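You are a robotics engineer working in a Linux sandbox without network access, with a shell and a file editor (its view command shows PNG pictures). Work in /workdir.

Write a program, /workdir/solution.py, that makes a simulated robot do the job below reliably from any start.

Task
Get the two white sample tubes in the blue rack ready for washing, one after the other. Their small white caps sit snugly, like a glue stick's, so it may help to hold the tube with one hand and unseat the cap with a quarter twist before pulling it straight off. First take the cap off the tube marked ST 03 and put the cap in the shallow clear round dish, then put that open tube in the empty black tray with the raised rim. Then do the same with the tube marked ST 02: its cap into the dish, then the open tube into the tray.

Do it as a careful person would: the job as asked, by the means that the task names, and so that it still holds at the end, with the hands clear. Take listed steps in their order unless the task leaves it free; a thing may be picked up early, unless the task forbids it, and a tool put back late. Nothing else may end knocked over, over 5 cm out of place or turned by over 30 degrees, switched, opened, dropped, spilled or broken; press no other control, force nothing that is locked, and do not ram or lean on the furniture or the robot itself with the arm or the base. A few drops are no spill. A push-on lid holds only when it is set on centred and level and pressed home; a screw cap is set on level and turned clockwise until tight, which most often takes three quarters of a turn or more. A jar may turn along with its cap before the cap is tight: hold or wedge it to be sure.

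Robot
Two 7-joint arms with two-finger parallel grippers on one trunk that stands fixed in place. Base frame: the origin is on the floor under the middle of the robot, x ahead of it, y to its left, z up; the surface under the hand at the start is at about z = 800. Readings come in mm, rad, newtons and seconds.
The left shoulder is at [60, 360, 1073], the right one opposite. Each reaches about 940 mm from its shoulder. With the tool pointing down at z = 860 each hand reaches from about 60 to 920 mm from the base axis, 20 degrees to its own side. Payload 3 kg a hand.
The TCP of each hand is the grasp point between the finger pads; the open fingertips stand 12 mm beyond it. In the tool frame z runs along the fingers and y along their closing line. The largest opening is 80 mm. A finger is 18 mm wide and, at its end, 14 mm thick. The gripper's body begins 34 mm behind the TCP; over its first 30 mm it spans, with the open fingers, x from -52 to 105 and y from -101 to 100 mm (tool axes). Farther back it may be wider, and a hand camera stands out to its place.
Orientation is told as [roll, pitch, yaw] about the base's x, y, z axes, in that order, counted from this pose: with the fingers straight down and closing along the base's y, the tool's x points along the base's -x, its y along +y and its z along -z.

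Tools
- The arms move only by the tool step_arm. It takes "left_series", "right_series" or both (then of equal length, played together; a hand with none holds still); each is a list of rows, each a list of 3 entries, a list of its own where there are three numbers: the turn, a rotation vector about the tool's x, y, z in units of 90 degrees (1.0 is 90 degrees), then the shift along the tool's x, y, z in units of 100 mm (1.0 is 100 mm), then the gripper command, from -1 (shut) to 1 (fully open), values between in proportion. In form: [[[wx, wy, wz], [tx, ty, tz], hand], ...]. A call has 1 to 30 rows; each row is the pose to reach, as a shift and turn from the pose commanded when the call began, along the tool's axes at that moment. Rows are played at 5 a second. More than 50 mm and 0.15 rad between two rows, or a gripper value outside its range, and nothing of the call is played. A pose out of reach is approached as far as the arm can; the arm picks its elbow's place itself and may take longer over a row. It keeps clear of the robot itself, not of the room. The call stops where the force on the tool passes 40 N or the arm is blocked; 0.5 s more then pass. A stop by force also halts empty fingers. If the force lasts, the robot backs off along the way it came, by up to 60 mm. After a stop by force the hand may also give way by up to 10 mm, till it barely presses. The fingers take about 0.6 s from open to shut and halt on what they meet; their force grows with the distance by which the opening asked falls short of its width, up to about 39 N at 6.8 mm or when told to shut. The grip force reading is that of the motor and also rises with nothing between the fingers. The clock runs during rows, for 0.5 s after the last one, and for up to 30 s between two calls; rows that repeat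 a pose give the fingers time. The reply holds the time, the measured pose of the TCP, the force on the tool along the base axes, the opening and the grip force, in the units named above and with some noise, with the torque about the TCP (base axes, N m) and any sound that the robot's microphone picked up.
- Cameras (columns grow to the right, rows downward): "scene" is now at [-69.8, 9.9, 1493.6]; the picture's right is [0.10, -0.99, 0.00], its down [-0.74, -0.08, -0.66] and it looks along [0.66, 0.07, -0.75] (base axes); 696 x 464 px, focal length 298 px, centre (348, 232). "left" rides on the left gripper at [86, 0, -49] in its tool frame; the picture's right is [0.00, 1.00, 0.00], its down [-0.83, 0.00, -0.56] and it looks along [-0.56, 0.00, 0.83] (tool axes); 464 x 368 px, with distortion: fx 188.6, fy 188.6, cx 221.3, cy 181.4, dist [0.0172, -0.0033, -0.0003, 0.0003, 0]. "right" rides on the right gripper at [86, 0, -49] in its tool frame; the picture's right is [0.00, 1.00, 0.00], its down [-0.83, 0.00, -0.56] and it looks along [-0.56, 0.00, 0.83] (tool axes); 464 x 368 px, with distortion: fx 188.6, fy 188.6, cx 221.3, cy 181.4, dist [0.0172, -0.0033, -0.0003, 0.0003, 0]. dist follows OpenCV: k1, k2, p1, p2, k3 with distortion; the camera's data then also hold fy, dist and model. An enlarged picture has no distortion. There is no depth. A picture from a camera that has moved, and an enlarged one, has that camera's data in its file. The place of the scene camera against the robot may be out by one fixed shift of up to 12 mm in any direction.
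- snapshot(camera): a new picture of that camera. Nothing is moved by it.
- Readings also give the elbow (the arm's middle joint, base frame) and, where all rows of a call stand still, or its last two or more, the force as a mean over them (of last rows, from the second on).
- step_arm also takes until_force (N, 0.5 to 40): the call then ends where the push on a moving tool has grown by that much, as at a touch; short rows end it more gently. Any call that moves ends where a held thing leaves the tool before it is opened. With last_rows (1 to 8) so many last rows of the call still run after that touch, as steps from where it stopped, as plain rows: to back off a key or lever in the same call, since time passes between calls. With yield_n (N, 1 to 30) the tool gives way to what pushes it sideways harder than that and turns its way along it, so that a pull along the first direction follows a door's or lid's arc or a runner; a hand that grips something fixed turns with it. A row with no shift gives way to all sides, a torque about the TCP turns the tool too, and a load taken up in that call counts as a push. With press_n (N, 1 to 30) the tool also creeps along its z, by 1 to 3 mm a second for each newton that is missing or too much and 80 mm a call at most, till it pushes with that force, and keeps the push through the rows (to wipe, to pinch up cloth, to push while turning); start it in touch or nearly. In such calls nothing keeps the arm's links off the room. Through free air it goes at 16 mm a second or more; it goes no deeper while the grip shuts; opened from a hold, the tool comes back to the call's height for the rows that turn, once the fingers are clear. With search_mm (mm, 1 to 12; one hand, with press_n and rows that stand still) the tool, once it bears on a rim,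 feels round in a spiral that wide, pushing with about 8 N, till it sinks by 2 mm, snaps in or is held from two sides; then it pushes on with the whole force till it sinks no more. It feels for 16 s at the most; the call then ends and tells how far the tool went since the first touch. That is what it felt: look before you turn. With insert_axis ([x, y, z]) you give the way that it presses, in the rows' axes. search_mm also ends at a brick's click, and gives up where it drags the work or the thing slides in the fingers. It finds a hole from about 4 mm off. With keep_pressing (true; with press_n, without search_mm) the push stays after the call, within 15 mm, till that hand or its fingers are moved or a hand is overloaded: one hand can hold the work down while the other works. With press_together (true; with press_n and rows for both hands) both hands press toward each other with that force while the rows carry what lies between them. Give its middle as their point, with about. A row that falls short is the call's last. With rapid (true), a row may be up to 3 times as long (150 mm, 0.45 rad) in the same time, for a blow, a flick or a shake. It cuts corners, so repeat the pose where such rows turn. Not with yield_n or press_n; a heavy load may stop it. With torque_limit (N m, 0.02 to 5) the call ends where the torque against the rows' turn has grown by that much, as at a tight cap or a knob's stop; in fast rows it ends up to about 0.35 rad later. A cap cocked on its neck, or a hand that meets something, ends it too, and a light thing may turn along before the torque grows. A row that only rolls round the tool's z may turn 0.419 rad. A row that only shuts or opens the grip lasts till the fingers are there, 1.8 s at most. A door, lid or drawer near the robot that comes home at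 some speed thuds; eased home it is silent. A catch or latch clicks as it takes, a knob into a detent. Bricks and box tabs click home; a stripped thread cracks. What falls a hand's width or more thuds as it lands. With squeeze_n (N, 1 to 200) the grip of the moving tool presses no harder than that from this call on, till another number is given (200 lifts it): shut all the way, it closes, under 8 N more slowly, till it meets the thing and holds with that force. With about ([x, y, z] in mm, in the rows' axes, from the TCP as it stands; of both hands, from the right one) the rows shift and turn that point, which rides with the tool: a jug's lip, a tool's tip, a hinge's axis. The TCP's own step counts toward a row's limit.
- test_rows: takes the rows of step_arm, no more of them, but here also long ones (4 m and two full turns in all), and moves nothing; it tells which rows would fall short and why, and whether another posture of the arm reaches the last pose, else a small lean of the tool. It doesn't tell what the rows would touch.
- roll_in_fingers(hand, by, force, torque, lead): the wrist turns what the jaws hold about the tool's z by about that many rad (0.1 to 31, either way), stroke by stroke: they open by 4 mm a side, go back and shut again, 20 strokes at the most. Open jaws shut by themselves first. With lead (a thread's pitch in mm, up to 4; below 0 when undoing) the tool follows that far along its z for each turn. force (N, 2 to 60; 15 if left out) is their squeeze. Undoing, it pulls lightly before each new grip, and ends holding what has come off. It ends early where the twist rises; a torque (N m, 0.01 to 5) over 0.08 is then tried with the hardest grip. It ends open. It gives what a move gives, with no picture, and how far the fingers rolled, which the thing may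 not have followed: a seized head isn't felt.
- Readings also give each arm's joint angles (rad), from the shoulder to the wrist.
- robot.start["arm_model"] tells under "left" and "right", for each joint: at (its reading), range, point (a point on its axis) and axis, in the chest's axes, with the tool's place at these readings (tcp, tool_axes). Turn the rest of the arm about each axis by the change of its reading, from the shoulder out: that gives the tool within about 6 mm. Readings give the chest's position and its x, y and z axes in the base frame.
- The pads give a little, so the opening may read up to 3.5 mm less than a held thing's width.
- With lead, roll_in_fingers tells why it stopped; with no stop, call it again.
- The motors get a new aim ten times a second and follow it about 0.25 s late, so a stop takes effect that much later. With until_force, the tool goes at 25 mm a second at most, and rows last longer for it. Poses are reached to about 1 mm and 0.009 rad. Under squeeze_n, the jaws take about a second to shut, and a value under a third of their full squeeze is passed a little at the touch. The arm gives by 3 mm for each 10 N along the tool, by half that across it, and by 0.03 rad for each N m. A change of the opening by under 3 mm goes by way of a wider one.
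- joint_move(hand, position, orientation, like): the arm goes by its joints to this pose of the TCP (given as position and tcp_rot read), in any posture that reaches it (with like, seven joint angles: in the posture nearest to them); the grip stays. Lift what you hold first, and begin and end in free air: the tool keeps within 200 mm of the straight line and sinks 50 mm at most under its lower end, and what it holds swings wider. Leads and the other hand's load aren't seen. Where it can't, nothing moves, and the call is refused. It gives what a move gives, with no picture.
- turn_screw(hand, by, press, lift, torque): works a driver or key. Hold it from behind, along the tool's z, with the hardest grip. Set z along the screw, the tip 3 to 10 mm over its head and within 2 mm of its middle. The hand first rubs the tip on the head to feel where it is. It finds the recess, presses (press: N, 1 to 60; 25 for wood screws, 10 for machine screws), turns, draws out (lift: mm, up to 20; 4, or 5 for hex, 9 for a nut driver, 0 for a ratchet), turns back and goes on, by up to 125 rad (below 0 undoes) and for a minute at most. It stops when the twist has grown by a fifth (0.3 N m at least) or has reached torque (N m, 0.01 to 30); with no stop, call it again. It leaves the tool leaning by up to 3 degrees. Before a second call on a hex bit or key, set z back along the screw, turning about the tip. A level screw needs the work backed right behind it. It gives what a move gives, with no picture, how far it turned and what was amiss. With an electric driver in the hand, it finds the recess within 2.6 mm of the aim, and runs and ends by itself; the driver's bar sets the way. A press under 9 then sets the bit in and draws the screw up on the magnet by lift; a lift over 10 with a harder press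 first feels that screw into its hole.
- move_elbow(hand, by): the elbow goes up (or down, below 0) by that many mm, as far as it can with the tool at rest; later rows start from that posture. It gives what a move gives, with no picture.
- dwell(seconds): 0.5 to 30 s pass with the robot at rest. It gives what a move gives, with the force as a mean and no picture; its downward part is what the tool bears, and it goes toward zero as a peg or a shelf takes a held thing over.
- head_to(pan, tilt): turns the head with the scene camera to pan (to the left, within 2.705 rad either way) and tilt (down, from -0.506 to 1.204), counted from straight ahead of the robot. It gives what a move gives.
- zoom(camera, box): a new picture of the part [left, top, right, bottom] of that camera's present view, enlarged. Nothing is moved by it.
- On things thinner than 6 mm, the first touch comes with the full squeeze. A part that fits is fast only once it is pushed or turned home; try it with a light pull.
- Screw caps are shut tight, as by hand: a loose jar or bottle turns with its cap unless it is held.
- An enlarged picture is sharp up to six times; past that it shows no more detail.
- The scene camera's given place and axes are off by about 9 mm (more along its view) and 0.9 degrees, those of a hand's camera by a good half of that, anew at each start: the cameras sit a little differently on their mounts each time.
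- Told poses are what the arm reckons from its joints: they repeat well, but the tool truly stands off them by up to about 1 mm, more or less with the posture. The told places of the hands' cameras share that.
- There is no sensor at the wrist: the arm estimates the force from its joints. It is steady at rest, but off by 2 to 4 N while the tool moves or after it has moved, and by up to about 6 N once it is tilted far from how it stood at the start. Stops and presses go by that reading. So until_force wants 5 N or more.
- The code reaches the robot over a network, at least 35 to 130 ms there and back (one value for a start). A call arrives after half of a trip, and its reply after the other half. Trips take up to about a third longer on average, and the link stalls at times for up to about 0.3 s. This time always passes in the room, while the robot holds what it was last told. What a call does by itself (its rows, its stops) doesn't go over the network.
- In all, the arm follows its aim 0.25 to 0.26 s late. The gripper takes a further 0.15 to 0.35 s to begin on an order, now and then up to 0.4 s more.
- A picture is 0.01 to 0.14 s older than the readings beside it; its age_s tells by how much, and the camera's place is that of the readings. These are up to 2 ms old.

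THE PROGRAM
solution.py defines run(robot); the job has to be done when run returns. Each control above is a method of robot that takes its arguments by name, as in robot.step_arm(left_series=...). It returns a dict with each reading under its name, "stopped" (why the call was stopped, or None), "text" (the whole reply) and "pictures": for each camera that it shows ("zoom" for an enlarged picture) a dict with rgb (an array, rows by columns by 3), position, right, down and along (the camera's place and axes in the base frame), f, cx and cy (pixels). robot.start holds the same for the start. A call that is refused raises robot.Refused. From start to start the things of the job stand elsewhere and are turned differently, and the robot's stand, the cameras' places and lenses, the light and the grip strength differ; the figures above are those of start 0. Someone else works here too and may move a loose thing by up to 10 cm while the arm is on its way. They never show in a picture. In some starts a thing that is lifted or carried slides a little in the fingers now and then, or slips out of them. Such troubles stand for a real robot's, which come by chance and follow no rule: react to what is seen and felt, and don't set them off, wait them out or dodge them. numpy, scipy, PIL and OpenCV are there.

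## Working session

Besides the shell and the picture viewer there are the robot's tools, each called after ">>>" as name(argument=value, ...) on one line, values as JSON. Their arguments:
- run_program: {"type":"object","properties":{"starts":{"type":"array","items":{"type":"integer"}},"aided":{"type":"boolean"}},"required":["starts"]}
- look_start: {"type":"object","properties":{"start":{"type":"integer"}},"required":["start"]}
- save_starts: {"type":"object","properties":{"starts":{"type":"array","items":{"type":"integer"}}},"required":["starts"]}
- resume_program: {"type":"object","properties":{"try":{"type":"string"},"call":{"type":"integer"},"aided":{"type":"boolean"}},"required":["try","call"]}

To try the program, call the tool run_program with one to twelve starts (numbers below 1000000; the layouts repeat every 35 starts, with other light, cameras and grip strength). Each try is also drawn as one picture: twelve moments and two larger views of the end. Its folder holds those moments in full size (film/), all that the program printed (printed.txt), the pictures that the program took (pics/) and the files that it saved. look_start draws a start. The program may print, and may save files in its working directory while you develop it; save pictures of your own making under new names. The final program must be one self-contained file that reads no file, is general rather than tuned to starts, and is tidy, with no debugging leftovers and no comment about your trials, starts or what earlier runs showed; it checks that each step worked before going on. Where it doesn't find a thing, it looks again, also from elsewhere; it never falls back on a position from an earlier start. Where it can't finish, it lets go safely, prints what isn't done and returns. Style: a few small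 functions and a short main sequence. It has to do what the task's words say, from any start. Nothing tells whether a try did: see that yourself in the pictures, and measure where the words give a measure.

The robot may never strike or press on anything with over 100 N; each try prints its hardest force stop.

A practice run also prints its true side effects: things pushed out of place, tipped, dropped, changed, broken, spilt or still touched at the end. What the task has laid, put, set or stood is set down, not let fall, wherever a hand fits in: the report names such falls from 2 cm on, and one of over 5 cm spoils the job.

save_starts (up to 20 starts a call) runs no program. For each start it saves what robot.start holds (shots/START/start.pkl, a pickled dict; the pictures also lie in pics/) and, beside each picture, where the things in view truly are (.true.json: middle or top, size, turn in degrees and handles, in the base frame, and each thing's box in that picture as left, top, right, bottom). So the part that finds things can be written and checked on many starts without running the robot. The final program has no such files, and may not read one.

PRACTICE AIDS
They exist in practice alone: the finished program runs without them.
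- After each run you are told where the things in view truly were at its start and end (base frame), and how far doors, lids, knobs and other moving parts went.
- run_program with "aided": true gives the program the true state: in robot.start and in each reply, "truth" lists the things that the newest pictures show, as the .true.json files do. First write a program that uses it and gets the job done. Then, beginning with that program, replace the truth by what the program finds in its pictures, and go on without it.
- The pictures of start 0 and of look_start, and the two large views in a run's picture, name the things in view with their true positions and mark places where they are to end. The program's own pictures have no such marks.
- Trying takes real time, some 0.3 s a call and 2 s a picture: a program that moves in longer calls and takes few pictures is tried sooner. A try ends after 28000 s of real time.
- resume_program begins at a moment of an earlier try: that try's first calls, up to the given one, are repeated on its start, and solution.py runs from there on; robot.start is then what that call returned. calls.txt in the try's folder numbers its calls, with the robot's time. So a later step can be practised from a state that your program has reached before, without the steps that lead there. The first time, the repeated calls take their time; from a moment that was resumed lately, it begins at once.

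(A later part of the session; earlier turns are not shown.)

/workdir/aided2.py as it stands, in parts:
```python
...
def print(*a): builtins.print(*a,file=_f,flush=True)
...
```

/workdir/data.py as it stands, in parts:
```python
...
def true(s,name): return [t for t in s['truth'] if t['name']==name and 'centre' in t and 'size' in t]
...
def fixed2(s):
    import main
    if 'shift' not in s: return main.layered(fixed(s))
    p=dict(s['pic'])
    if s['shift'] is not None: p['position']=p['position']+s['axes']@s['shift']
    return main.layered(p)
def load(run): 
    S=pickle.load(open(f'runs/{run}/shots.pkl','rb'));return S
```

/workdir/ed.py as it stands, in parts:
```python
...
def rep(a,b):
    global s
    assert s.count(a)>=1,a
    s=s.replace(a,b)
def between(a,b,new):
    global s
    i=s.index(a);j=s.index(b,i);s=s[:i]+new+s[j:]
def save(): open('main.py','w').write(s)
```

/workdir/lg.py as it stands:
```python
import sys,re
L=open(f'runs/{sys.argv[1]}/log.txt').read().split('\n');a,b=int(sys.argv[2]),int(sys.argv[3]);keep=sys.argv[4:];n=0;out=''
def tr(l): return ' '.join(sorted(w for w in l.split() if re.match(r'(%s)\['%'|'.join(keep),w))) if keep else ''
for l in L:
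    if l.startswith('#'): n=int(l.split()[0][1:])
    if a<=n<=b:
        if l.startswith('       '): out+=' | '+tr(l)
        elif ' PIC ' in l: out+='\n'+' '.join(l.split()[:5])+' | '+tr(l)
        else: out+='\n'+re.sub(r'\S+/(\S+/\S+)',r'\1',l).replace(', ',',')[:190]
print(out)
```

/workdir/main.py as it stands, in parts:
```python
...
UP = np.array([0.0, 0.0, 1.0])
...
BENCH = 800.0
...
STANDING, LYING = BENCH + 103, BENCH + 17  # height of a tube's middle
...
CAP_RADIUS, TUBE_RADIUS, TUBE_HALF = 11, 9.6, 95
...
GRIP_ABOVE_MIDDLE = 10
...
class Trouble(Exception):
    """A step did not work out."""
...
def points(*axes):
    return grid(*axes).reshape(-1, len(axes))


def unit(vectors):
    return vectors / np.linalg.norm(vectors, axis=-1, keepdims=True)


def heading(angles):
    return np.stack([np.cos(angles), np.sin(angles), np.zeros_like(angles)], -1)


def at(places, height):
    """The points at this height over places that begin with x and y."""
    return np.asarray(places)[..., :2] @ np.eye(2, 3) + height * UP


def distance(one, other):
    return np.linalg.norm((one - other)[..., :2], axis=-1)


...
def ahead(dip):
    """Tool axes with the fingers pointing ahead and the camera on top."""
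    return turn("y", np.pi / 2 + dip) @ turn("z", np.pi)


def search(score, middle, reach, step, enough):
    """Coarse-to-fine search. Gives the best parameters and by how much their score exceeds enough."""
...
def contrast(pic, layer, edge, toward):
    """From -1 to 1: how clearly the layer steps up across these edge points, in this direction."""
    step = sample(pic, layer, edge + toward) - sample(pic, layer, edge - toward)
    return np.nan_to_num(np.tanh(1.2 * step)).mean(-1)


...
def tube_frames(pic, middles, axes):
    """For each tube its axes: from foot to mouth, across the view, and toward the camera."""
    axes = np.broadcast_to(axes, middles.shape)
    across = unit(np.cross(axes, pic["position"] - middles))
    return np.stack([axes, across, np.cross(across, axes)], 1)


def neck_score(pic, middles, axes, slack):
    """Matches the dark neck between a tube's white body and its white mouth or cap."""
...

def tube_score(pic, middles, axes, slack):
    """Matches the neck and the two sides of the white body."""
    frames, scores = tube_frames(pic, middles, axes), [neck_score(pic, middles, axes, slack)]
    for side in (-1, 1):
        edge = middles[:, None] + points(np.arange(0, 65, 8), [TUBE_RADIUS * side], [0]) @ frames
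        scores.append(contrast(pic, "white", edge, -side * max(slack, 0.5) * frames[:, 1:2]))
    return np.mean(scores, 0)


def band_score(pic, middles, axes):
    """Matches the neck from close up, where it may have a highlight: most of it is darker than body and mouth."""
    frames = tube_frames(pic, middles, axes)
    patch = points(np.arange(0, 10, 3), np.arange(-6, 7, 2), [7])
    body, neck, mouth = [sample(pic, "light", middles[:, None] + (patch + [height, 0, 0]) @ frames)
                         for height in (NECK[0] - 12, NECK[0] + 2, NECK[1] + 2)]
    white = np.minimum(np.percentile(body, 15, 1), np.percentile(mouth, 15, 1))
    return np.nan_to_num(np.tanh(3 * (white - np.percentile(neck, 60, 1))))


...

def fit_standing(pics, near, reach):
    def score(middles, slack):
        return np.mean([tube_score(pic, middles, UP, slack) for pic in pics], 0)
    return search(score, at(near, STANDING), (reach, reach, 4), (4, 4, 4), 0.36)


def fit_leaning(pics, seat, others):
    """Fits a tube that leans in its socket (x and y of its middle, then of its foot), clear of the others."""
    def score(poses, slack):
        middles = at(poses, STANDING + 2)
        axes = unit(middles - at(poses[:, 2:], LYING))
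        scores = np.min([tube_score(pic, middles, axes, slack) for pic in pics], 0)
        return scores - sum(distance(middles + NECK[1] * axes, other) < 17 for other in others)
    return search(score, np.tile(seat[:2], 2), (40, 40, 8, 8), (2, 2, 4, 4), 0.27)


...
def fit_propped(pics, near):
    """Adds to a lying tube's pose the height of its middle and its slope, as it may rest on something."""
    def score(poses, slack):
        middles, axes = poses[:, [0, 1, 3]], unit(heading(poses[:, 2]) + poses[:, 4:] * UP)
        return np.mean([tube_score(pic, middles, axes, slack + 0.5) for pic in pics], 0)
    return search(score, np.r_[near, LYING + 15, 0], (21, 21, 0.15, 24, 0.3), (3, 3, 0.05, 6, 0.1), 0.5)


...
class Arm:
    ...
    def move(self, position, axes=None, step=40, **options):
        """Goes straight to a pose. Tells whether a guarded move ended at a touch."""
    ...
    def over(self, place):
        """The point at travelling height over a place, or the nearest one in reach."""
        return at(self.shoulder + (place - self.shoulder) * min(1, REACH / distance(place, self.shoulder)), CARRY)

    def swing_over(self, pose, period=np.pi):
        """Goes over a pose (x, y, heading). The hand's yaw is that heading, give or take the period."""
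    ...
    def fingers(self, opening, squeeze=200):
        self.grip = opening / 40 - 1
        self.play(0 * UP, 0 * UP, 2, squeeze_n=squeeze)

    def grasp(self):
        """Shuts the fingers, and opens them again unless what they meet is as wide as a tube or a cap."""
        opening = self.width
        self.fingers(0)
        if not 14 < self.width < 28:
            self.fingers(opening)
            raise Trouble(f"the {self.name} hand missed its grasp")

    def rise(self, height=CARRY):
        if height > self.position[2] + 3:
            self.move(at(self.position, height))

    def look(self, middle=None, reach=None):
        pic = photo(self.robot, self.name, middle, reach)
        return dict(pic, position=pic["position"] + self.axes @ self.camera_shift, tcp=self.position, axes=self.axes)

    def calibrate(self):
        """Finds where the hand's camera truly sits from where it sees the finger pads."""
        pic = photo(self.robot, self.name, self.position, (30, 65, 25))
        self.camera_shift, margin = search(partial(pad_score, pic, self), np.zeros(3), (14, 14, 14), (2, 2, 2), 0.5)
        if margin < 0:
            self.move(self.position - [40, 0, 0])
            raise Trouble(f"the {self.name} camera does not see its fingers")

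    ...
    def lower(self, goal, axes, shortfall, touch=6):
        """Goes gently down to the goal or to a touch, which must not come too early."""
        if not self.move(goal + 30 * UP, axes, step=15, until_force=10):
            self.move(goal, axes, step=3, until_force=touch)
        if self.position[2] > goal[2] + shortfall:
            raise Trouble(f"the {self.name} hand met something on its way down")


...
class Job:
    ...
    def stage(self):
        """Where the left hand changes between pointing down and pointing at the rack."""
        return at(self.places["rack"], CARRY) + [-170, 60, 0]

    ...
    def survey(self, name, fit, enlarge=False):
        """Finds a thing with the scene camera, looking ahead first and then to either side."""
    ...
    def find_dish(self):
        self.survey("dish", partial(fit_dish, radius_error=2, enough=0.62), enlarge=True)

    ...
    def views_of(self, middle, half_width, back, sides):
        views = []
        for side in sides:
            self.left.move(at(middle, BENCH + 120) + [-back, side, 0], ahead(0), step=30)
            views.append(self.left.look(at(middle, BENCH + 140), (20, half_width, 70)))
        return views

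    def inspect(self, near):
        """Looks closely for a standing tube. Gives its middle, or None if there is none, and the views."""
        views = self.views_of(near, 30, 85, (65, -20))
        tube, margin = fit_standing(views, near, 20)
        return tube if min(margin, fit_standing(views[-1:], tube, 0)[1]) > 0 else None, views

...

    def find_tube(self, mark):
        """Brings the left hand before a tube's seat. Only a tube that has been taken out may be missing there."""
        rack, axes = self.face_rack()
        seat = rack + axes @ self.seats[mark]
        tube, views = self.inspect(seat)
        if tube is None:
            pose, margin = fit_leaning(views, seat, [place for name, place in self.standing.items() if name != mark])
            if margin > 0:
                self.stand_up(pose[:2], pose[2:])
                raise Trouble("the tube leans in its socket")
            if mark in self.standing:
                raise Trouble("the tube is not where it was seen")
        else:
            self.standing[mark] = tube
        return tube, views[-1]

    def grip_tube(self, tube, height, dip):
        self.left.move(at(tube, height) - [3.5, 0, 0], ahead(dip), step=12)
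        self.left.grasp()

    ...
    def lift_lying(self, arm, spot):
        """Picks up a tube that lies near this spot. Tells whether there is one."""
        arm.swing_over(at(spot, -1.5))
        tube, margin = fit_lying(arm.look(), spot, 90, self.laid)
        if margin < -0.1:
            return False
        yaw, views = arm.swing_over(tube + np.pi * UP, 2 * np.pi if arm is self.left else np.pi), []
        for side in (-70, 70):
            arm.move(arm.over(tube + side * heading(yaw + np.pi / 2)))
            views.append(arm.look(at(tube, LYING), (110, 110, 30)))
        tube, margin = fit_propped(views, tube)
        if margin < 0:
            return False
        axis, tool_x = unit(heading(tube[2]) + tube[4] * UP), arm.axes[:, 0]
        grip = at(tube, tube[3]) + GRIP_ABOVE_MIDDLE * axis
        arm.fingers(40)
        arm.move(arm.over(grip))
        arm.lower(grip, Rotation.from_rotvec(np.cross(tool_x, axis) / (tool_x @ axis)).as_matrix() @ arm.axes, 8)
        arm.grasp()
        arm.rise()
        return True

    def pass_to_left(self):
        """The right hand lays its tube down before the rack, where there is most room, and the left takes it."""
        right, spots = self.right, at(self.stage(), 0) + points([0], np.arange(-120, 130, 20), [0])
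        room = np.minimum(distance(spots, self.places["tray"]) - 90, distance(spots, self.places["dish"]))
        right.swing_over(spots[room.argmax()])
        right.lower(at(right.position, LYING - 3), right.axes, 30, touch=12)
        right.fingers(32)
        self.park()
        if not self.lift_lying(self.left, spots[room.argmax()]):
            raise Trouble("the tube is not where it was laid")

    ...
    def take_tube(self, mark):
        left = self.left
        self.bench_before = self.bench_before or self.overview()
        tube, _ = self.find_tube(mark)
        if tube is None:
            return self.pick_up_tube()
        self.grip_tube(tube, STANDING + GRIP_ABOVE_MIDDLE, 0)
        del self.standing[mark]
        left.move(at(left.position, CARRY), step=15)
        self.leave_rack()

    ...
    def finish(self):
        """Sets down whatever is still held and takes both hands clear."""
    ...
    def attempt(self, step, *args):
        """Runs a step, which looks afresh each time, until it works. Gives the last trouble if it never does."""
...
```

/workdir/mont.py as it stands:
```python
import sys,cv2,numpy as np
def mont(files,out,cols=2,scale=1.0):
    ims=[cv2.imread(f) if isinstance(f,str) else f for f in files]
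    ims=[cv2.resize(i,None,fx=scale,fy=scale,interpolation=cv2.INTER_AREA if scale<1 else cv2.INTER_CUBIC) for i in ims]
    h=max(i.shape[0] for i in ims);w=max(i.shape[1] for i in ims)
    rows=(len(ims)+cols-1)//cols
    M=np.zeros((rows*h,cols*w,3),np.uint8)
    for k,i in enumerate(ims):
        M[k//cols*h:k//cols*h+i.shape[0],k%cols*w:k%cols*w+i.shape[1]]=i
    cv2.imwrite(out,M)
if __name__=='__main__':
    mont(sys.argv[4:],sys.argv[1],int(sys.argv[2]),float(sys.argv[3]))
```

View /workdir/v/a.png

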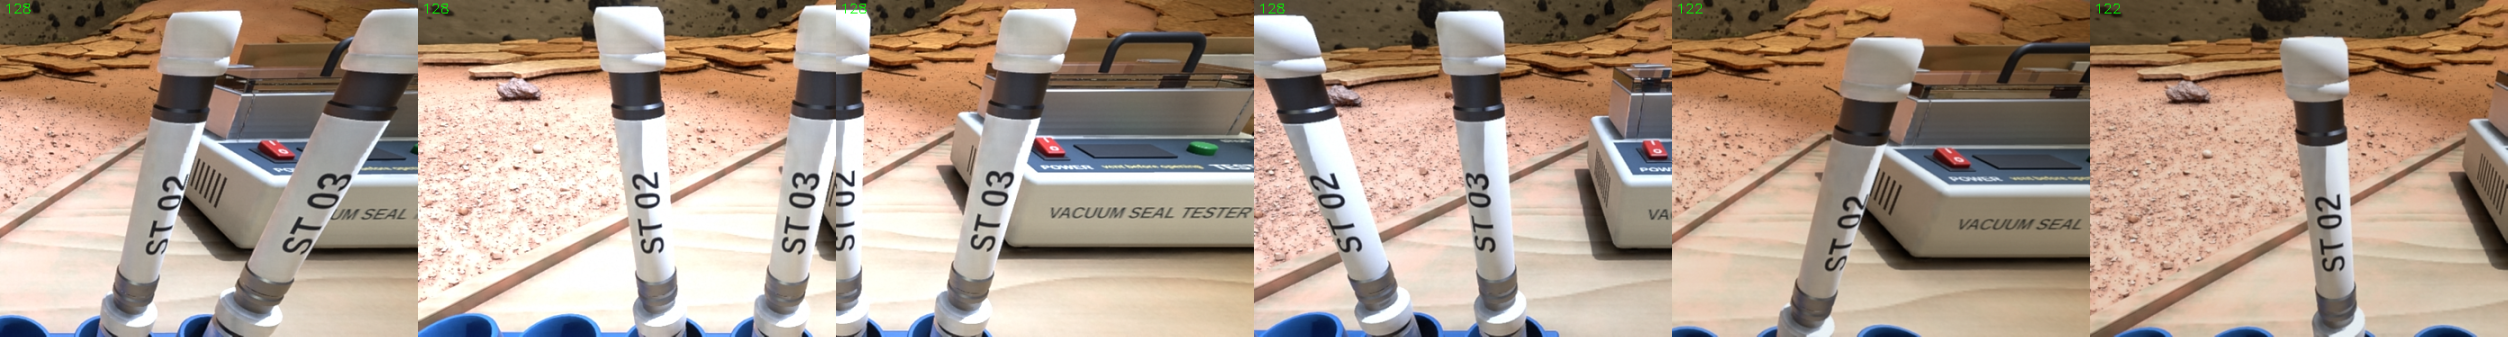

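```bash
cd /workdir && cat ed.py && cat > e.py <<'E'
from ed import *
between('def tube_score(pic','def band_score(','''def sides_score(pic, middles, axes, slack, layer, heights, radius):
    """How clearly a stretch of the tube stands out, in this layer, from what is seen on either side of it."""
    frames, scores = tube_frames(pic, middles, axes), []
    for side in (-1, 1):
        edge = middles[:, None] + points(heights, [radius * side], [0]) @ frames
        scores.append(contrast(pic, layer, edge, -side * max(slack, 0.5) * frames[:, 1:2]))
    return np.mean(scores, 0)


def tube_score(*view):
    """Matches the neck and the sides of the white body."""
    return (neck_score(*view) + 2 * sides_score(*view, "white", np.arange(0, 65, 8), TUBE_RADIUS)) / 3


def upright_score(*view):
    """Also matches the sides of the dark neck, which show best where the body is lost against a bright ground."""
    return 0.6 * tube_score(*view) - 0.4 * sides_score(*view, "light", (71, 75, 79), 9)


''')
rep('''np.mean([tube_score(pic, middles, UP, slack) for pic in pics], 0)
    return search(score, at(near, STANDING), (reach, reach, 4), (4, 4, 4), 0.36)''','''np.mean([upright_score(pic, middles, UP, slack) for pic in pics], 0)
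    return search(score, at(near, STANDING), (reach, reach, 4), (4, 4, 4), 0.33)''')
rep('scores = np.min([tube_score(pic, middles, axes, slack) for pic in pics], 0)','scores = np.min([upright_score(pic, middles, axes, slack) for pic in pics], 0)')
save()
E
python3 e.py; cat t24.py; sed -n 196,222p main.py
```

```text
s=open('main.py').read()
def rep(a,b):
    global s
    assert s.count(a)>=1,a
    s=s.replace(a,b)
def between(a,b,new):
    global s
    i=s.index(a);j=s.index(b,i);s=s[:i]+new+s[j:]
def save(): open('main.py','w').write(s)
from data import *
from main import *
import time,glob
for f in sorted(glob.glob('runs/030_start7[59]'))+['runs/027_start53','runs/028_start70']:
    S=load(f[5:])
    for i,s in enumerate(S[:-1]):
        if s['path'][-3:]==['find_tube','inspect','views_of'] and S[i+1]['path']==s['path']:
            seat=S[i+1]['pos']+[85,20,0];V=[fixed2(s),fixed2(S[i+1])];t=time.time();b,q=fit_leaning(V,seat,[np.array(t["centre"]) for t in true(s,"sample tube") if distance(np.array(t["centre"]),seat)>45 and t["tilt"]<9])
            T=[(t['centre'],t['tilt']) for t in true(s,'sample tube') if distance(np.array(t['centre']),seat)<45]
            print(f[5:],i,seat[:2].round(),b.round(),round(q,2),round(fit_standing(V,seat,20)[1],2),T,round(time.time()-t,1))
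    return np.stack([axes, across, np.cross(across, axes)], 1)


def neck_score(pic, middles, axes, slack):
    """Matches the dark neck between a tube's white body and its white mouth or cap."""
    frames, scores = tube_frames(pic, middles, axes), []
    for height, white_side in zip(NECK, (-1, 1)):
        edge = middles[:, None] + [[height, -5, 7], [height, 0, 8.5], [height, 5, 7]] @ frames
        scores += [contrast(pic, "light", edge, white_side * gap * frames[:, :1]) for gap in (max(slack, 1), 7)]
    return np.mean(scores, 0)


def sides_score(pic, middles, axes, slack, layer, heights, radius):
    """How clearly a stretch of the tube stands out, in this layer, from what is seen on either side of it."""
    frames, scores = tube_frames(pic, middles, axes), []
    for side in (-1, 1):
        edge = middles[:, None] + points(heights, [radius * side], [0]) @ frames
        scores.append(contrast(pic, layer, edge, -side * max(slack, 0.5) * frames[:, 1:2]))
    return np.mean(scores, 0)


def tube_score(*view):
    """Matches the neck and the sides of the white body."""
    return (neck_score(*view) + 2 * sides_score(*view, "white", np.arange(0, 65, 8), TUBE_RADIUS)) / 3


def upright_score(*view):
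```

```bash
cd /workdir && cat > t43.py <<'E'
from data import *
import main,pickle,sys,time
from main import *
P=pickle.load(open('pairs.pkl','rb'))
W=[];L=[]
for a,b in P:
    pics=[fixed2(a),fixed2(b)];TT=true(b,'sample tube')
    if a['path'][1]!='inspect' and a['path'][-2]!='inspect':
        if sys.argv[1]!='w':continue
        R=true(b,'blue tube rack')[0];rack=at(b['pos']+[125,70,0],STANDING);ax=heading(np.radians(R['yaw']))
        C=[np.array(t['centre']) for t in TT]
        ax=unit(at(C[0]-C[1],0))
        t0=time.time();first,m=fit_standing(pics,rack,130);t0=time.time()-t0
        F=[fit_standing(pics,first+n*66*ax,12) for n in range(-3,4)]
        tr=[round(m,2) for t,m in F if min(distance(t,c) for c in C)<8];fa=[round(m,2) for t,m in F if min(distance(t,c) for c in C)>=8]
        W.append((min(tr) if len(tr)==2 else -9,max(fa),a['run'],round(t0,1)))
    elif sys.argv[1]=='l':
        seat=at(b['pos']+[85,20,0],STANDING)
        T=[t for t in TT if distance(np.array(t['centre']),seat)<45 and t['centre'][2]>880]
        if T and T[0]['tilt']<2.5 and T[0]['centre'][2]<910 and np.random.rand()>.08: continue
        q,m=fit_leaning(pics,seat,[np.array(t["centre"]) for t in TT if distance(np.array(t["centre"]),seat)>45 and t["tilt"]<9])
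        L.append((round(m,2),a['run'],a['i'],q.round().tolist(),[(t['centre'],t['tilt']) for t in T]))
if W:
  print(len(W),sorted(W)[:6]);print(sorted(W,key=lambda w:-w[1])[:6])
for l in sorted(L): print(*l)
E
python3 t43.py w > o1.txt & python3 t43.py l > o2.txt; wait; cat o1.txt o2.txt
```

```text
54 [(np.float32(0.05), np.float32(-0.2), '030_start82', 0.3), (np.float32(0.07), np.float32(-0.21), '045_start124', 0.2), (np.float32(0.08), np.float32(-0.21), '035_start82', 0.3), (np.float32(0.08), np.float32(-0.19), '045_start128', 0.3), (np.float32(0.09), np.float32(-0.23), '045_start128', 0.3), (np.float32(0.1), np.float32(-0.23), '033_start82', 0.3)]
[(np.float32(0.18), np.float32(-0.17), '043_start117', 0.3), (np.float32(0.11), np.float32(-0.18), '035_start85', 0.3), (np.float32(0.22), np.float32(-0.18), '045_start129', 0.3), (np.float32(0.14), np.float32(-0.19), '030_start80', 0.3), (np.float32(0.12), np.float32(-0.19), '033_start84', 0.3), (np.float32(0.18), np.float32(-0.19), '042_start93', 0.2)]
-0.17 045_start122 79 [619.0, -85.0, 632.0, -57.0] []
-0.17 045_start124 38 [763.0, -221.0, 726.0, -207.0] [([719.0, -217.0, 933.0], 0)]
-0.17 045_start124 68 [764.0, -221.0, 726.0, -207.0] [([719.0, -217.0, 933.0], 0)]
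-0.16 045_start125 61 [707.0, -109.0, 688.0, -103.0] []
-0.15 035_start86 60 [696.0, -167.0, 692.0, -167.0] []
-0.15 045_start124 78 [764.0, -221.0, 728.0, -207.0] [([719.0, -217.0, 933.0], 0)]
-0.15 045_start127 38 [706.0, -147.0, 726.0, -122.0] []
-0.14 043_start106 57 [753.0, -112.0, 745.0, -109.0] []
-0.14 045_start122 61 [621.0, -85.0, 640.0, -62.0] []
-0.14 045_start122 88 [620.0, -85.0, 639.0, -62.0] []
-0.14 035_start86 41 [697.0, -162.0, 690.0, -159.0] []
-0.13 030_start79 48 [598.0, -150.0, 644.0, -171.0] []
-0.13 035_start86 52 [643.0, -150.0, 689.0, -170.0] []
-0.13 043_start106 66 [710.0, -119.0, 740.0, -103.0] []
-0.13 043_start117 95 [596.0, -91.0, 644.0, -105.0] []
-0.13 045_start122 70 [617.0, -80.0, 634.0, -57.0] []
-0.13 045_start122 97 [621.0, -80.0, 641.0, -58.0] []
-0.12 030_start79 38 [597.0, -149.0, 638.0, -171.0] []
-0.12 045_start124 48 [708.0, -234.0, 738.0, -221.0] [([719.0, -217.0, 933.0], 0)]
-0.12 045_start126 38 [652.0, -143.0, 692.0, -163.0] []
-0.12 043_start117 74 [598.0, -91.0, 636.0, -98.0] []
-0.12 045_start123 57 [721.0, -74.0, 744.0, -43.0] []
-0.12 045_start129 57 [658.0, -121.0, 639.0, -110.0] []
-0.11 030_start71 46 [747.0, -119.0, 735.0, -155.0] []
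-0.1 043_start117 67 [604.0, -85.0, 641.0, -95.0] []
-0.1 043_start117 88 [600.0, -88.0, 630.0, -106.0] []
-0.1 043_start118 60 [644.0, -42.0, 689.0, -48.0] []
-0.08 043_start117 39 [647.0, -133.0, 634.0, -174.0] []
-0.08 043_start117 81 [598.0, -94.0, 644.0, -100.0] []
-0.07 045_start124 58 [699.0, -198.0, 741.0, -222.0] [([719.0, -217.0, 933.0], 0)]
-0.0 032_start75 14 [663.0, -222.0, 695.0, -214.0] [([659.0, -226.0, 905.0], 19)]
0.08 030_start75 47 [661.0, -228.0, 697.0, -221.0] [([659.0, -226.0, 905.0], 19)]
0.09 030_start75 39 [661.0, -228.0, 696.0, -220.0] [([659.0, -226.0, 905.0], 19)]
0.1 030_start75 57 [660.0, -228.0, 694.0, -220.0] [([659.0, -226.0, 905.0], 19)]
0.1 030_start82 27 [632.0, -165.0, 631.0, -164.0] [([634.0, -164.0, 903.0], 0)]
0.11 030_start75 17 [682.0, -215.0, 681.0, -215.0] [([684.0, -214.0, 903.0], 0)]
0.11 030_start75 52 [657.0, -227.0, 688.0, -218.0] [([659.0, -226.0, 905.0], 19)]
0.11 042_start92 15 [735.0, -48.0, 739.0, -49.0] [([734.0, -48.0, 903.0], 0)]
0.13 043_start106 22 [735.0, -165.0, 740.0, -166.0] [([734.0, -164.0, 903.0], 0)]
0.15 030_start82 38 [633.0, -167.0, 634.0, -168.0] [([634.0, -165.0, 903.0], 0)]
0.15 045_start128 15 [736.0, -103.0, 740.0, -106.0] [([734.0, -98.0, 903.0], 0)]
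0.16 042_start94 15 [630.0, -97.0, 627.0, -96.0] [([634.0, -98.0, 903.0], 0)]
0.16 045_start127 15 [737.0, -48.0, 742.0, -49.0] [([734.0, -48.0, 903.0], 0)]
0.17 042_start94 33 [631.0, -165.0, 628.0, -165.0] [([634.0, -165.0, 903.0], 0)]
0.18 043_start118 22 [687.0, -117.0, 691.0, -121.0] [([684.0, -114.0, 903.0], 0)]
0.19 042_start94 52 [636.0, -102.0, 637.0, -102.0] [([637.0, -101.0, 903.0], 0)]
0.19 035_start89 15 [734.0, -150.0, 733.0, -152.0] [([734.0, -148.0, 903.0], 0)]
0.19 042_start106 17 [731.0, -164.0, 728.0, -163.0] [([734.0, -164.0, 903.0], 0)]
0.2 043_start118 33 [685.0, -118.0, 690.0, -122.0] [([682.0, -114.0, 903.0], 0)]
0.21 042_start105 33 [689.0, -167.0, 693.0, -168.0] [([686.0, -165.0, 903.0], 0)]
0.23 045_start129 52 [637.0, -101.0, 639.0, -103.0] [([637.0, -101.0, 903.0], 0)]
0.25 043_start113 17 [682.0, -164.0, 682.0, -163.0] [([684.0, -164.0, 903.0], 0)]
0.26 030_start71 15 [738.0, -100.0, 742.0, -103.0] [([734.0, -98.0, 903.0], 0)]
0.29 033_start79 22 [633.0, -165.0, 633.0, -165.0] [([634.0, -164.0, 903.0], 0)]
0.29 043_start119 17 [634.0, -114.0, 637.0, -113.0] [([634.0, -114.0, 903.0], 0)]
0.32 042_start86 52 [684.0, -101.0, 685.0, -102.0] [([685.0, -100.0, 903.0], 0)]
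0.34 035_start85 33 [735.0, -163.0, 736.0, -164.0] [([733.0, -163.0, 903.0], 0)]
```

```bash
cd /workdir && cat > e.py <<'E'
from ed import *
between('def fit_standing(','def fit_leaning(','''def fit_standing(pics, near, reach, height_error=4, others=()):
    """Fits the middle of an upright tube that is none of the others."""
    def score(middles, slack):
        scores = np.mean([upright_score(pic, middles, UP, slack) for pic in pics], 0)
        return scores - sum(distance(middles, other) < 35 for other in others)
    return search(score, near, (reach, reach, height_error), (4, 4, 4), 0.29)


''')
rep('(2, 2, 4, 4), 0.27)','(2, 2, 4, 4), 0.24)')
rep('''            self.left.move(at(middle, BENCH + 120) + [-back, side, 0], ahead(0), step=30)
            views.append(self.left.look(at(middle, BENCH + 140), (20, half_width, 70)))
''','''            if self.left.move(middle + [-back, side, 17], ahead(0), until_force=15):
                raise Trouble("the left hand met something before the rack")
            views.append(self.left.look(middle + 37 * UP, (20, half_width, 70)))
''')
rep('''    def find_tube(self, mark):''','''    def landing_place(self, seat):
        """Where a tube that has slipped out stands, if it has landed on its foot near the rack; else its seat."""
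        views = self.left.look_from(self.stage() + [[-70, 20, 0], [-70, -120, 0]])
        tube, margin = fit_standing(views, seat + [-70, 0, 12], 120, 20, self.standing.values())
        return tube if margin > 0 else seat

    def find_tube(self, mark):''')
rep('''        tube, views = self.inspect(seat)
''','''        tube, views = self.inspect(seat if mark in self.standing else self.landing_place(seat))
''')
rep('''    def calibrate(self):''','''    def look_from(self, positions, *part):
        views = []
        for position in positions:
            self.move(position)
            views.append(self.look(*part))
        return views

    def calibrate(self):''')
between('''        yaw, views = arm.swing_over(tube + np.pi''','''    def pass_to_left''','''        yaw = arm.swing_over(tube + np.pi * UP, 2 * np.pi if arm is self.left else np.pi)
        either_side = [arm.over(tube + side * heading(yaw + np.pi / 2)) for side in (-70, 70)]
        tube, margin = fit_propped(arm.look_from(either_side, at(tube, LYING), (110, 110, 30)), tube)
        if margin < 0:
            return False
        axis, tool_x = unit(heading(tube[2]) + tube[4] * UP), arm.axes[:, 0]
        axes = Rotation.from_rotvec(np.cross(tool_x, axis) / (tool_x @ axis)).as_matrix() @ arm.axes
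        arm.fingers(34)
        for along in (GRIP_ABOVE_MIDDLE, 50, 30, -5):  # a finger may land on something beside the tube
            grip = at(tube, tube[3]) + along * axis
            arm.move(arm.over(grip))
            arm.lower(grip, axes, np.inf)
            if arm.position[2] < grip[2] + 8:
                arm.grasp()
            arm.rise()
            if arm.holding:
                return True
        raise Trouble("the fingers find no room beside the fallen tube")

''')
rep('self.grip_tube(tube, STANDING + GRIP_ABOVE_MIDDLE, 0)','self.grip_tube(tube, tube[2] + GRIP_ABOVE_MIDDLE, 0)')
save()
E
python3 e.py; for s in 122 124 128; do grep -n "TROUBLE" runs/045_start$s/log.txt | head -5; done; cat exp.py; sh l2.sh 2>&1 | head -3; cat l2.sh
```

```text
270:TROUBLE the tube leans in its socket
404:TROUBLE injected drop 1 0.43 [ 580.5  -58.5 1060.4]
411:TROUBLE left the tool
472:TROUBLE the left hand met something on its way down
531:TROUBLE the left hand met something on its way down
199:TROUBLE injected drop 0 0.12 [ 713.2 -216.6 1060.2]
206:TROUBLE left the tool
270:TROUBLE the tube fell and is not found
329:TROUBLE the tube fell and is not found
389:TROUBLE the tube fell and is not found
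61:TROUBLE the two labels are not found
252:TROUBLE injected drop 0 1.28 [ 595.2 -126.2 1059.8]
259:TROUBLE left the tool
285:TROUBLE stopped in row 6 (left hand): the force on the tool passed its limit at 68 N (the readings are from after the stop); the commanded pose is now the measured one
303:TROUBLE refused joint_move it found no way there; nothing moved [577.25, -3.25, 1060.0]

_T={}
def new_white_spots(a,b,c): yield _T['tube']+[20,10,0]
def run(robot):
    job=Job(robot);job.left.camera_shift=np.array(CL);job.right.camera_shift=np.array(CR);job.survey('rack',fit_rack);job.find_dish();job.survey('tray',fit_tray)
    job.laid=[np.array([413,268,.12])];job.free_side=np.array([0,-1.,0])
    _T['tube']=np.array([558.,-213,812])
    job.pick_up_tube()
    job.put_tube('ST 02');job.finish()
CL=[0.,-3.125,4.875]
CR=[0.625,-2.25,2.5]
Traceback (most recent call last):
  File "/workdir/lg.py", line 2, in <module>
    L=open(f'runs/{sys.argv[1]}/log.txt').read().split('\n');a,b=int(sys.argv[2]),int(sys.argv[3]);keep=sys.argv[4:];n=0;out=''
python lg.py "$@" | cut -c1-260 | sed 's/q\[[^]]*\]//; s/STOP stopped in row/STOP/; s/(left hand).*|/|/; s/(right hand).*|/|/'
```

```bash
cd /workdir && grep -n "landing_place\|look_from\|until_force=15" main.py; for s in 122 124 128; do echo == $s; grep -n "CAL" runs/045_start$s/log.txt; grep -n -A12 "TROUBLE left the tool" runs/045_start$s/log.txt | cut -c1-230; done
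```

```text
455:    def look_from(self, positions, *part):
552:            if self.left.move(middle + [-back, side, 17], ahead(0), until_force=15):
585:    def landing_place(self, seat):
587:        views = self.left.look_from(self.stage() + [[-70, 20, 0], [-70, -120, 0]])
595:        tube, views = self.inspect(seat if mark in self.standing else self.landing_place(seat))
729:        tube, margin = fit_propped(arm.look_from(either_side, at(tube, LYING), (110, 110, 30)), tube)
== 122
2:   CAL left [ 2.375 -0.625  8.375]
4:   CAL right [-4.125 -2.875  6.625]
411:TROUBLE left the tool
412-#236 280.6 left park/park_left/leave_rack  [510.9, -58.8, 1059.7] F [-0.1, -0.8, 2.8] w 0.0 21.9 q[0.8,0.2,0.2,2.3,-2.1,1.2,-0.6] 
413-       tube[400,343,817]/-67/94 dish[474,26,807]/-136/0 tube[451,-41,814]/-99/94 cap[487,29,812]/-88/0 cap[462,30,812]/-131/0 rack[636,-25,819]/-89/0
414-#237 282.3 left park/park_left/leave_rack  [464.8, 30.4, 1060.0] F [0.7, -0.3, 2.3] w 0.0 22.2 q[0.7,-0.2,0.1,2.5,-1.7,0.7,-1.0] 
415-       tube[400,343,817]/-67/94 dish[474,26,807]/-136/0 tube[451,-41,814]/-99/94 cap[462,30,812]/-131/0 cap[487,29,812]/-88/0 rack[636,-25,819]/-89/0 tray[410,315,812]/-68/0
416-#238 285.2 left park/park_left/jump joint_move [469.9, 400.1, 1179.6] F [0.3, -1.3, 0.2] w 0.0 21.6 q[-0.1,-0.5,-0.0,2.3,-0.0,1.3,-1.6] 
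417-       tube[400,343,817]/-67/94 dish[474,26,807]/-136/0 tube[451,-41,814]/-99/94 tray[410,315,812]/-68/0
418-#239 286.3 right put_tube/survey/overview head_to [479.0, -400.6, 1218.4] F [0.5, -0.4, -2.8] w 30.8 0.0  
419-       tube[400,343,817]/-67/94 dish[474,26,807]/-136/0 tube[451,-41,814]/-99/94 tray[410,315,812]/-68/0
420-#240 PIC 58 scene put_tube/survey/overview tube[400,343,817]/-67/94 dish[474,26,807]/-136/0 tube[451,-41,814]/-99/94 tray[410,315,812]/-68/0
421-   FIT fit_tray [441.25, 260.0, 0.38] 0.06
422-   FIT fit_tray [417.5, 319.38, 0.4] 0.46
423-#241 289.4 right face_rack/survey/overview head_to [479.0, -400.6, 1218.4] F [0.2, -0.1, -2.8] w 30.8 0.1  
== 124
2:   CAL left [-1.125 -2.375 -6.625]
4:   CAL right [-3.5    1.625  3.5  ]
206:TROUBLE left the tool
207-#127 134.6 left park/park_left/leave_rack  [606.2, -216.4, 1059.3] F [2.0, -1.3, 0.4] w 0.0 24.3 q[1.0,0.6,0.0,1.6,-2.0,1.1,-0.8] 
208-       tube[719,-217,933]/-99/0 dish[578,-338,807]/16/0 tube[735,-149,903]/-80/0 cap[735,-149,995]/-80/0 cap[568,-336,812]/-135/0 rack[731,-117,819]/-90/0 tray[536,74,812]/11/0
209-#128 136.1 left park/park_left/leave_rack  [560.9, -61.5, 1060.6] F [3.6, -1.0, -0.2] w 0.0 24.5 q[0.8,0.2,0.0,2.1,-1.6,0.7,-1.1] 
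210-       tube[719,-217,933]/-99/0 dish[578,-338,807]/16/0 tube[735,-149,903]/-80/0 cap[735,-149,995]/-80/0 tray[536,74,812]/11/0 rack[731,-117,819]/-90/0 cap[568,-336,812]/-135/0
211-#129 139.0 left park/park_left/jump joint_move [469.4, 400.5, 1180.1] F [1.4, -0.4, -1.4] w 0.0 24.2 q[-0.1,-0.5,-0.0,2.3,-0.0,1.3,-1.6] 
212-       tube[719,-217,933]/-99/0 dish[578,-338,807]/16/0 tube[735,-149,903]/-80/0 cap[568,-336,812]/-135/0 cap[735,-149,995]/-80/0
213-#130 140.1 right put_tube/survey/overview head_to [479.5, -400.5, 1219.0] F [0.8, -2.5, 0.7] w 30.7 0.1  
214-       tube[719,-217,933]/-99/0 dish[578,-338,807]/16/0 tube[735,-149,903]/-80/0 cap[568,-336,812]/-135/0 cap[735,-149,995]/-80/0
215-#131 PIC 35 scene put_tube/survey/overview tube[719,-217,933]/-99/0 dish[578,-338,807]/16/0 tube[735,-149,903]/-80/0 cap[568,-336,812]/-135/0 cap[735,-149,995]/-80/0
216-   FIT fit_tray [307.5, -91.88, 1.56] -0.08
217-   FIT fit_tray [535.62, 80.62, 1.76] 0.4
218-   FIT fit_tray [693.12, -92.5, 1.54] -0.04
== 128
2:   CAL left [-6.     0.75   5.125]
4:   CAL right [-3.625  0.875 -1.375]
259:TROUBLE left the tool
260-#156 158.5 left park/park_left/leave_rack  [607.5, -126.7, 1060.6] F [-0.5, 1.2, -0.2] w 0.0 29.8 q[0.7,0.4,0.2,1.9,-2.0,1.0,-0.8] 
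261-       tube[557,-127,895]/-109/0 dish[478,-237,807]/-120/0 tube[737,-102,903]/-80/0 cap[737,-102,995]/-80/0 rack[732,-69,819]/-89/0 cap[465,-234,812]/-135/0
262-#157 159.9 left park/park_left/leave_rack  [563.8, -15.6, 1059.5] F [-1.4, -0.2, 0.4] w 0.0 29.7 q[0.6,0.1,0.1,2.2,-1.7,0.6,-1.0] 
263-       tube[557,-127,895]/-109/0 dish[478,-237,807]/-120/0 tube[737,-102,903]/-80/0 cap[737,-102,995]/-80/0 rack[732,-69,819]/-89/0 cap[465,-234,812]/-135/0 tray[522,254,812]/-133/0
264-#158 162.9 left park/park_left/jump joint_move [469.6, 399.7, 1180.0] F [-1.1, -1.2, 0.4] w 0.0 29.8 q[-0.1,-0.5,-0.0,2.3,-0.0,1.3,-1.6] 
265-       tube[557,-127,895]/-109/0 dish[478,-237,807]/-120/0 tube[737,-102,903]/-80/0 tray[522,254,812]/-133/0 cap[465,-234,812]/-135/0
266-#159 164.0 right put_tube/survey/overview head_to [479.3, -399.3, 1220.5] F [2.6, 1.1, 0.3] w 31.5 0.1  
267-       tube[557,-127,895]/-109/0 dish[478,-237,807]/-120/0 tube[737,-102,903]/-80/0 tray[522,254,812]/-133/0 cap[465,-234,812]/-135/0
268-#160 PIC 43 scene put_tube/survey/overview tube[557,-127,895]/-109/0 dish[478,-237,807]/-120/0 tube[737,-102,903]/-80/0 tray[522,254,812]/-133/0 cap[465,-234,812]/-135/0
269-   FIT fit_tray [524.38, 261.25, 2.4] 0.46
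270-   FIT fit_tray [542.5, 280.0, 2.39] 0.01
271-   FIT fit_tray [580.0, 212.5, 2.42] -0.06
```

```bash
cd /workdir && cat > e.py <<'E'
from ed import *
rep('seat + [-70, 0, 12], 120, 20,','seat + [-100, 0, 12], 152, 20,')
rep('[[-70, 20, 0], [-70, -120, 0]]','[[-110, 20, 0], [-110, -120, 0]]')
save()
E
python3 e.py; cat > exp.py <<'E'

def run(robot):
    job=Job(robot);x=robot.start['left_position']
    k=min(CFG,key=lambda k:abs(k-robot.start['t']));cl,cr,st,laid,mark=CFG[k]
    job.left.camera_shift=np.array(cl);job.right.camera_shift=np.array(cr);_truth.update(left=np.array(cl),right=np.array(cr))
    job.survey('rack',fit_rack);job.find_dish()
    job.seats={'ST 03':np.array([-99.,0,0]),'ST 02':np.array([-33.,0,0])}
    job.standing={'ST 02':np.array(st,float)} if st else {}
    if laid:
        job.laid=[np.array(laid)];job.free_side=np.array([10,-28.,0])
        globals()['new_white_spots']=lambda *a:[np.array([460.,-30,812])]
    print(job.attempt(job.put_tube,mark));job.finish()
CFG={285:([2.375,-.625,8.375],[-4.125,-2.875,6.625],None,[400,343,.4],'ST 02'),
139:([-1.125,-2.375,-6.625],[-3.5,1.625,3.5],[735,-149,903],None,'ST 03'),
163:([-6,.75,5.125],[-3.625,.875,-1.375],[737,-102,903],None,'ST 03')}
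E
cat main.py exp.py dev.py > solution.py
```

```text
(no output)
```

>>> resume_program(try="045_start128", call=158, aided=true)

```text
start 128: the program ran to its end; ended at 807 s after 385 calls; force stops 0; side effects: none; picture: runs/046_start128/film.png
truly, at the start (base frame, mm): sample tube middle [734.0, -164.0, 903.0], turned -105.0 degrees; petri dish middle [478.0, -237.0, 807.0], turned -120.0 degrees; black tube tray top [522.0, 254.0, 802.0], turned -133.0 degrees; sample tube middle [734.0, -98.0, 903.0], turned -80.0 degrees; tube cap middle [734.0, -164.0, 995.0], turned -105.0 degrees; tube cap middle [734.0, -98.0, 995.0], turned -80.0 degrees; black tube tray middle [522.0, 254.0, 812.0], turned -133.0 degrees
truly, at the end (base frame, mm): sample tube middle [523.0, -36.0, 814.0], turned -91.0 degrees; petri dish middle [478.0, -237.0, 807.0], turned -120.0 degrees; black tube tray top [522.0, 254.0, 802.0], turned -133.0 degrees; sample tube middle [736.0, -102.0, 903.0], turned -80.0 degrees; black tube tray middle [522.0, 254.0, 812.0], turned -133.0 degrees; tube cap middle [464.0, -233.0, 812.0], turned -136.0 degrees
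truly, parts that move: tester power switch turns from 0 (shut) to 18 (open) degrees: -0 at the start, -0 to -0 on the way, -0 at the end; green test button slides from 0 (shut) to 4 (open) mm: -0 at the start, -0 to -0 on the way, -0 at the end; tester lid turns from 0 (shut) to 100 (open) degrees: -0 at the start, -0 to -0 on the way, -0 at the end; vent valve turns from 0 (shut) to 90 (open) degrees: 0 at the start, 0 to 0 on the way, 0 at the end
the tube fell and is not found
```

>>> resume_program(try="045_start124", call=129, aided=true)

```text
start 124: the program ran to its end; ended at 535 s after 240 calls; force stops 0; side effects: tube was dropped, not set down; picture: runs/047_start124/film.png
truly, at the start (base frame, mm): sample tube middle [734.0, -214.0, 903.0], turned -105.0 degrees; petri dish middle [578.0, -338.0, 807.0], turned 16.0 degrees; black tube tray top [536.0, 74.0, 802.0], turned 11.0 degrees; sample tube middle [734.0, -148.0, 903.0], turned -80.0 degrees; tube cap middle [734.0, -214.0, 995.0], turned -105.0 degrees; tube cap middle [734.0, -148.0, 995.0], turned -80.0 degrees; black tube tray middle [536.0, 74.0, 812.0], turned 11.0 degrees
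truly, at the end (base frame, mm): sample tube middle [719.0, -217.0, 933.0], turned -99.0 degrees; petri dish middle [578.0, -338.0, 807.0], turned 16.0 degrees; black tube tray top [536.0, 74.0, 802.0], turned 11.0 degrees; sample tube middle [735.0, -149.0, 903.0], turned -80.0 degrees; tube cap middle [568.0, -336.0, 812.0], turned -135.0 degrees; tube cap middle [735.0, -149.0, 995.0], turned -80.0 degrees
truly, parts that move: tester power switch turns from 0 (shut) to 18 (open) degrees: -0 at the start, -0 to -0 on the way, -0 at the end; green test button slides from 0 (shut) to 4 (open) mm: -0 at the start, -0 to -0 on the way, -0 at the end; tester lid turns from 0 (shut) to 100 (open) degrees: -0 at the start, -0 to -0 on the way, -0 at the end; vent valve turns from 0 (shut) to 90 (open) degrees: 0 at the start, 0 to 0 on the way, 0 at the end; near front castor brake turns from 0 (shut) to 22 (open) degrees: -0 at the start, -0 to -0 on the way, -0 at the end; near front castor fork turns from 0 (shut) to 360 (open) degrees: 0 at the start, 0 to 0 on the way, 0 at the end; near front castor wheel turns from 0 (shut) to 360 (open) degrees: -0 at the start, -0 to -0 on the way, -0 at the end
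the tube fell and is not found
```

>>> resume_program(try="045_start122", call=238, aided=true)

```text
start 122: the program ran to its end; ended at 402 s after 76 calls; force stops 0; side effects: none; picture: runs/048_start122/film.png
truly, at the start (base frame, mm): sample tube middle [634.0, -114.0, 903.0], turned -105.0 degrees; petri dish middle [474.0, 26.0, 807.0], turned -136.0 degrees; black tube tray top [410.0, 315.0, 802.0], turned -68.0 degrees; sample tube middle [634.0, -48.0, 903.0], turned -80.0 degrees; tube cap middle [634.0, -114.0, 995.0], turned -105.0 degrees; tube cap middle [634.0, -48.0, 995.0], turned -80.0 degrees; crust crumb middle [619.0, 337.0, 804.0], turned -37.0 degrees; black tube tray middle [410.0, 315.0, 812.0], turned -68.0 degrees
truly, at the end (base frame, mm): sample tube middle [400.0, 343.0, 817.0], turned -67.0 degrees; petri dish middle [474.0, 26.0, 807.0], turned -136.0 degrees; black tube tray top [410.0, 315.0, 802.0], turned -68.0 degrees; sample tube middle [424.0, 282.0, 817.0], turned 112.0 degrees; black tube tray middle [410.0, 315.0, 812.0], turned -68.0 degrees; crust crumb middle [605.0, 309.0, 804.0], turned -71.0 degrees; grey rock core middle [645.0, -451.0, 809.0], turned -90.0 degrees
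truly, parts that move: tester power switch turns from 0 (shut) to 18 (open) degrees: -0 at the start, -0 to -0 on the way, -0 at the end; green test button slides from 0 (shut) to 4 (open) mm: -0 at the start, -0 to -0 on the way, -0 at the end; tester lid turns from 0 (shut) to 100 (open) degrees: -0 at the start, -0 to -0 on the way, -0 at the end; vent valve turns from 0 (shut) to 90 (open) degrees: 0 at the start, 0 to 0 on the way, 0 at the end
None
```

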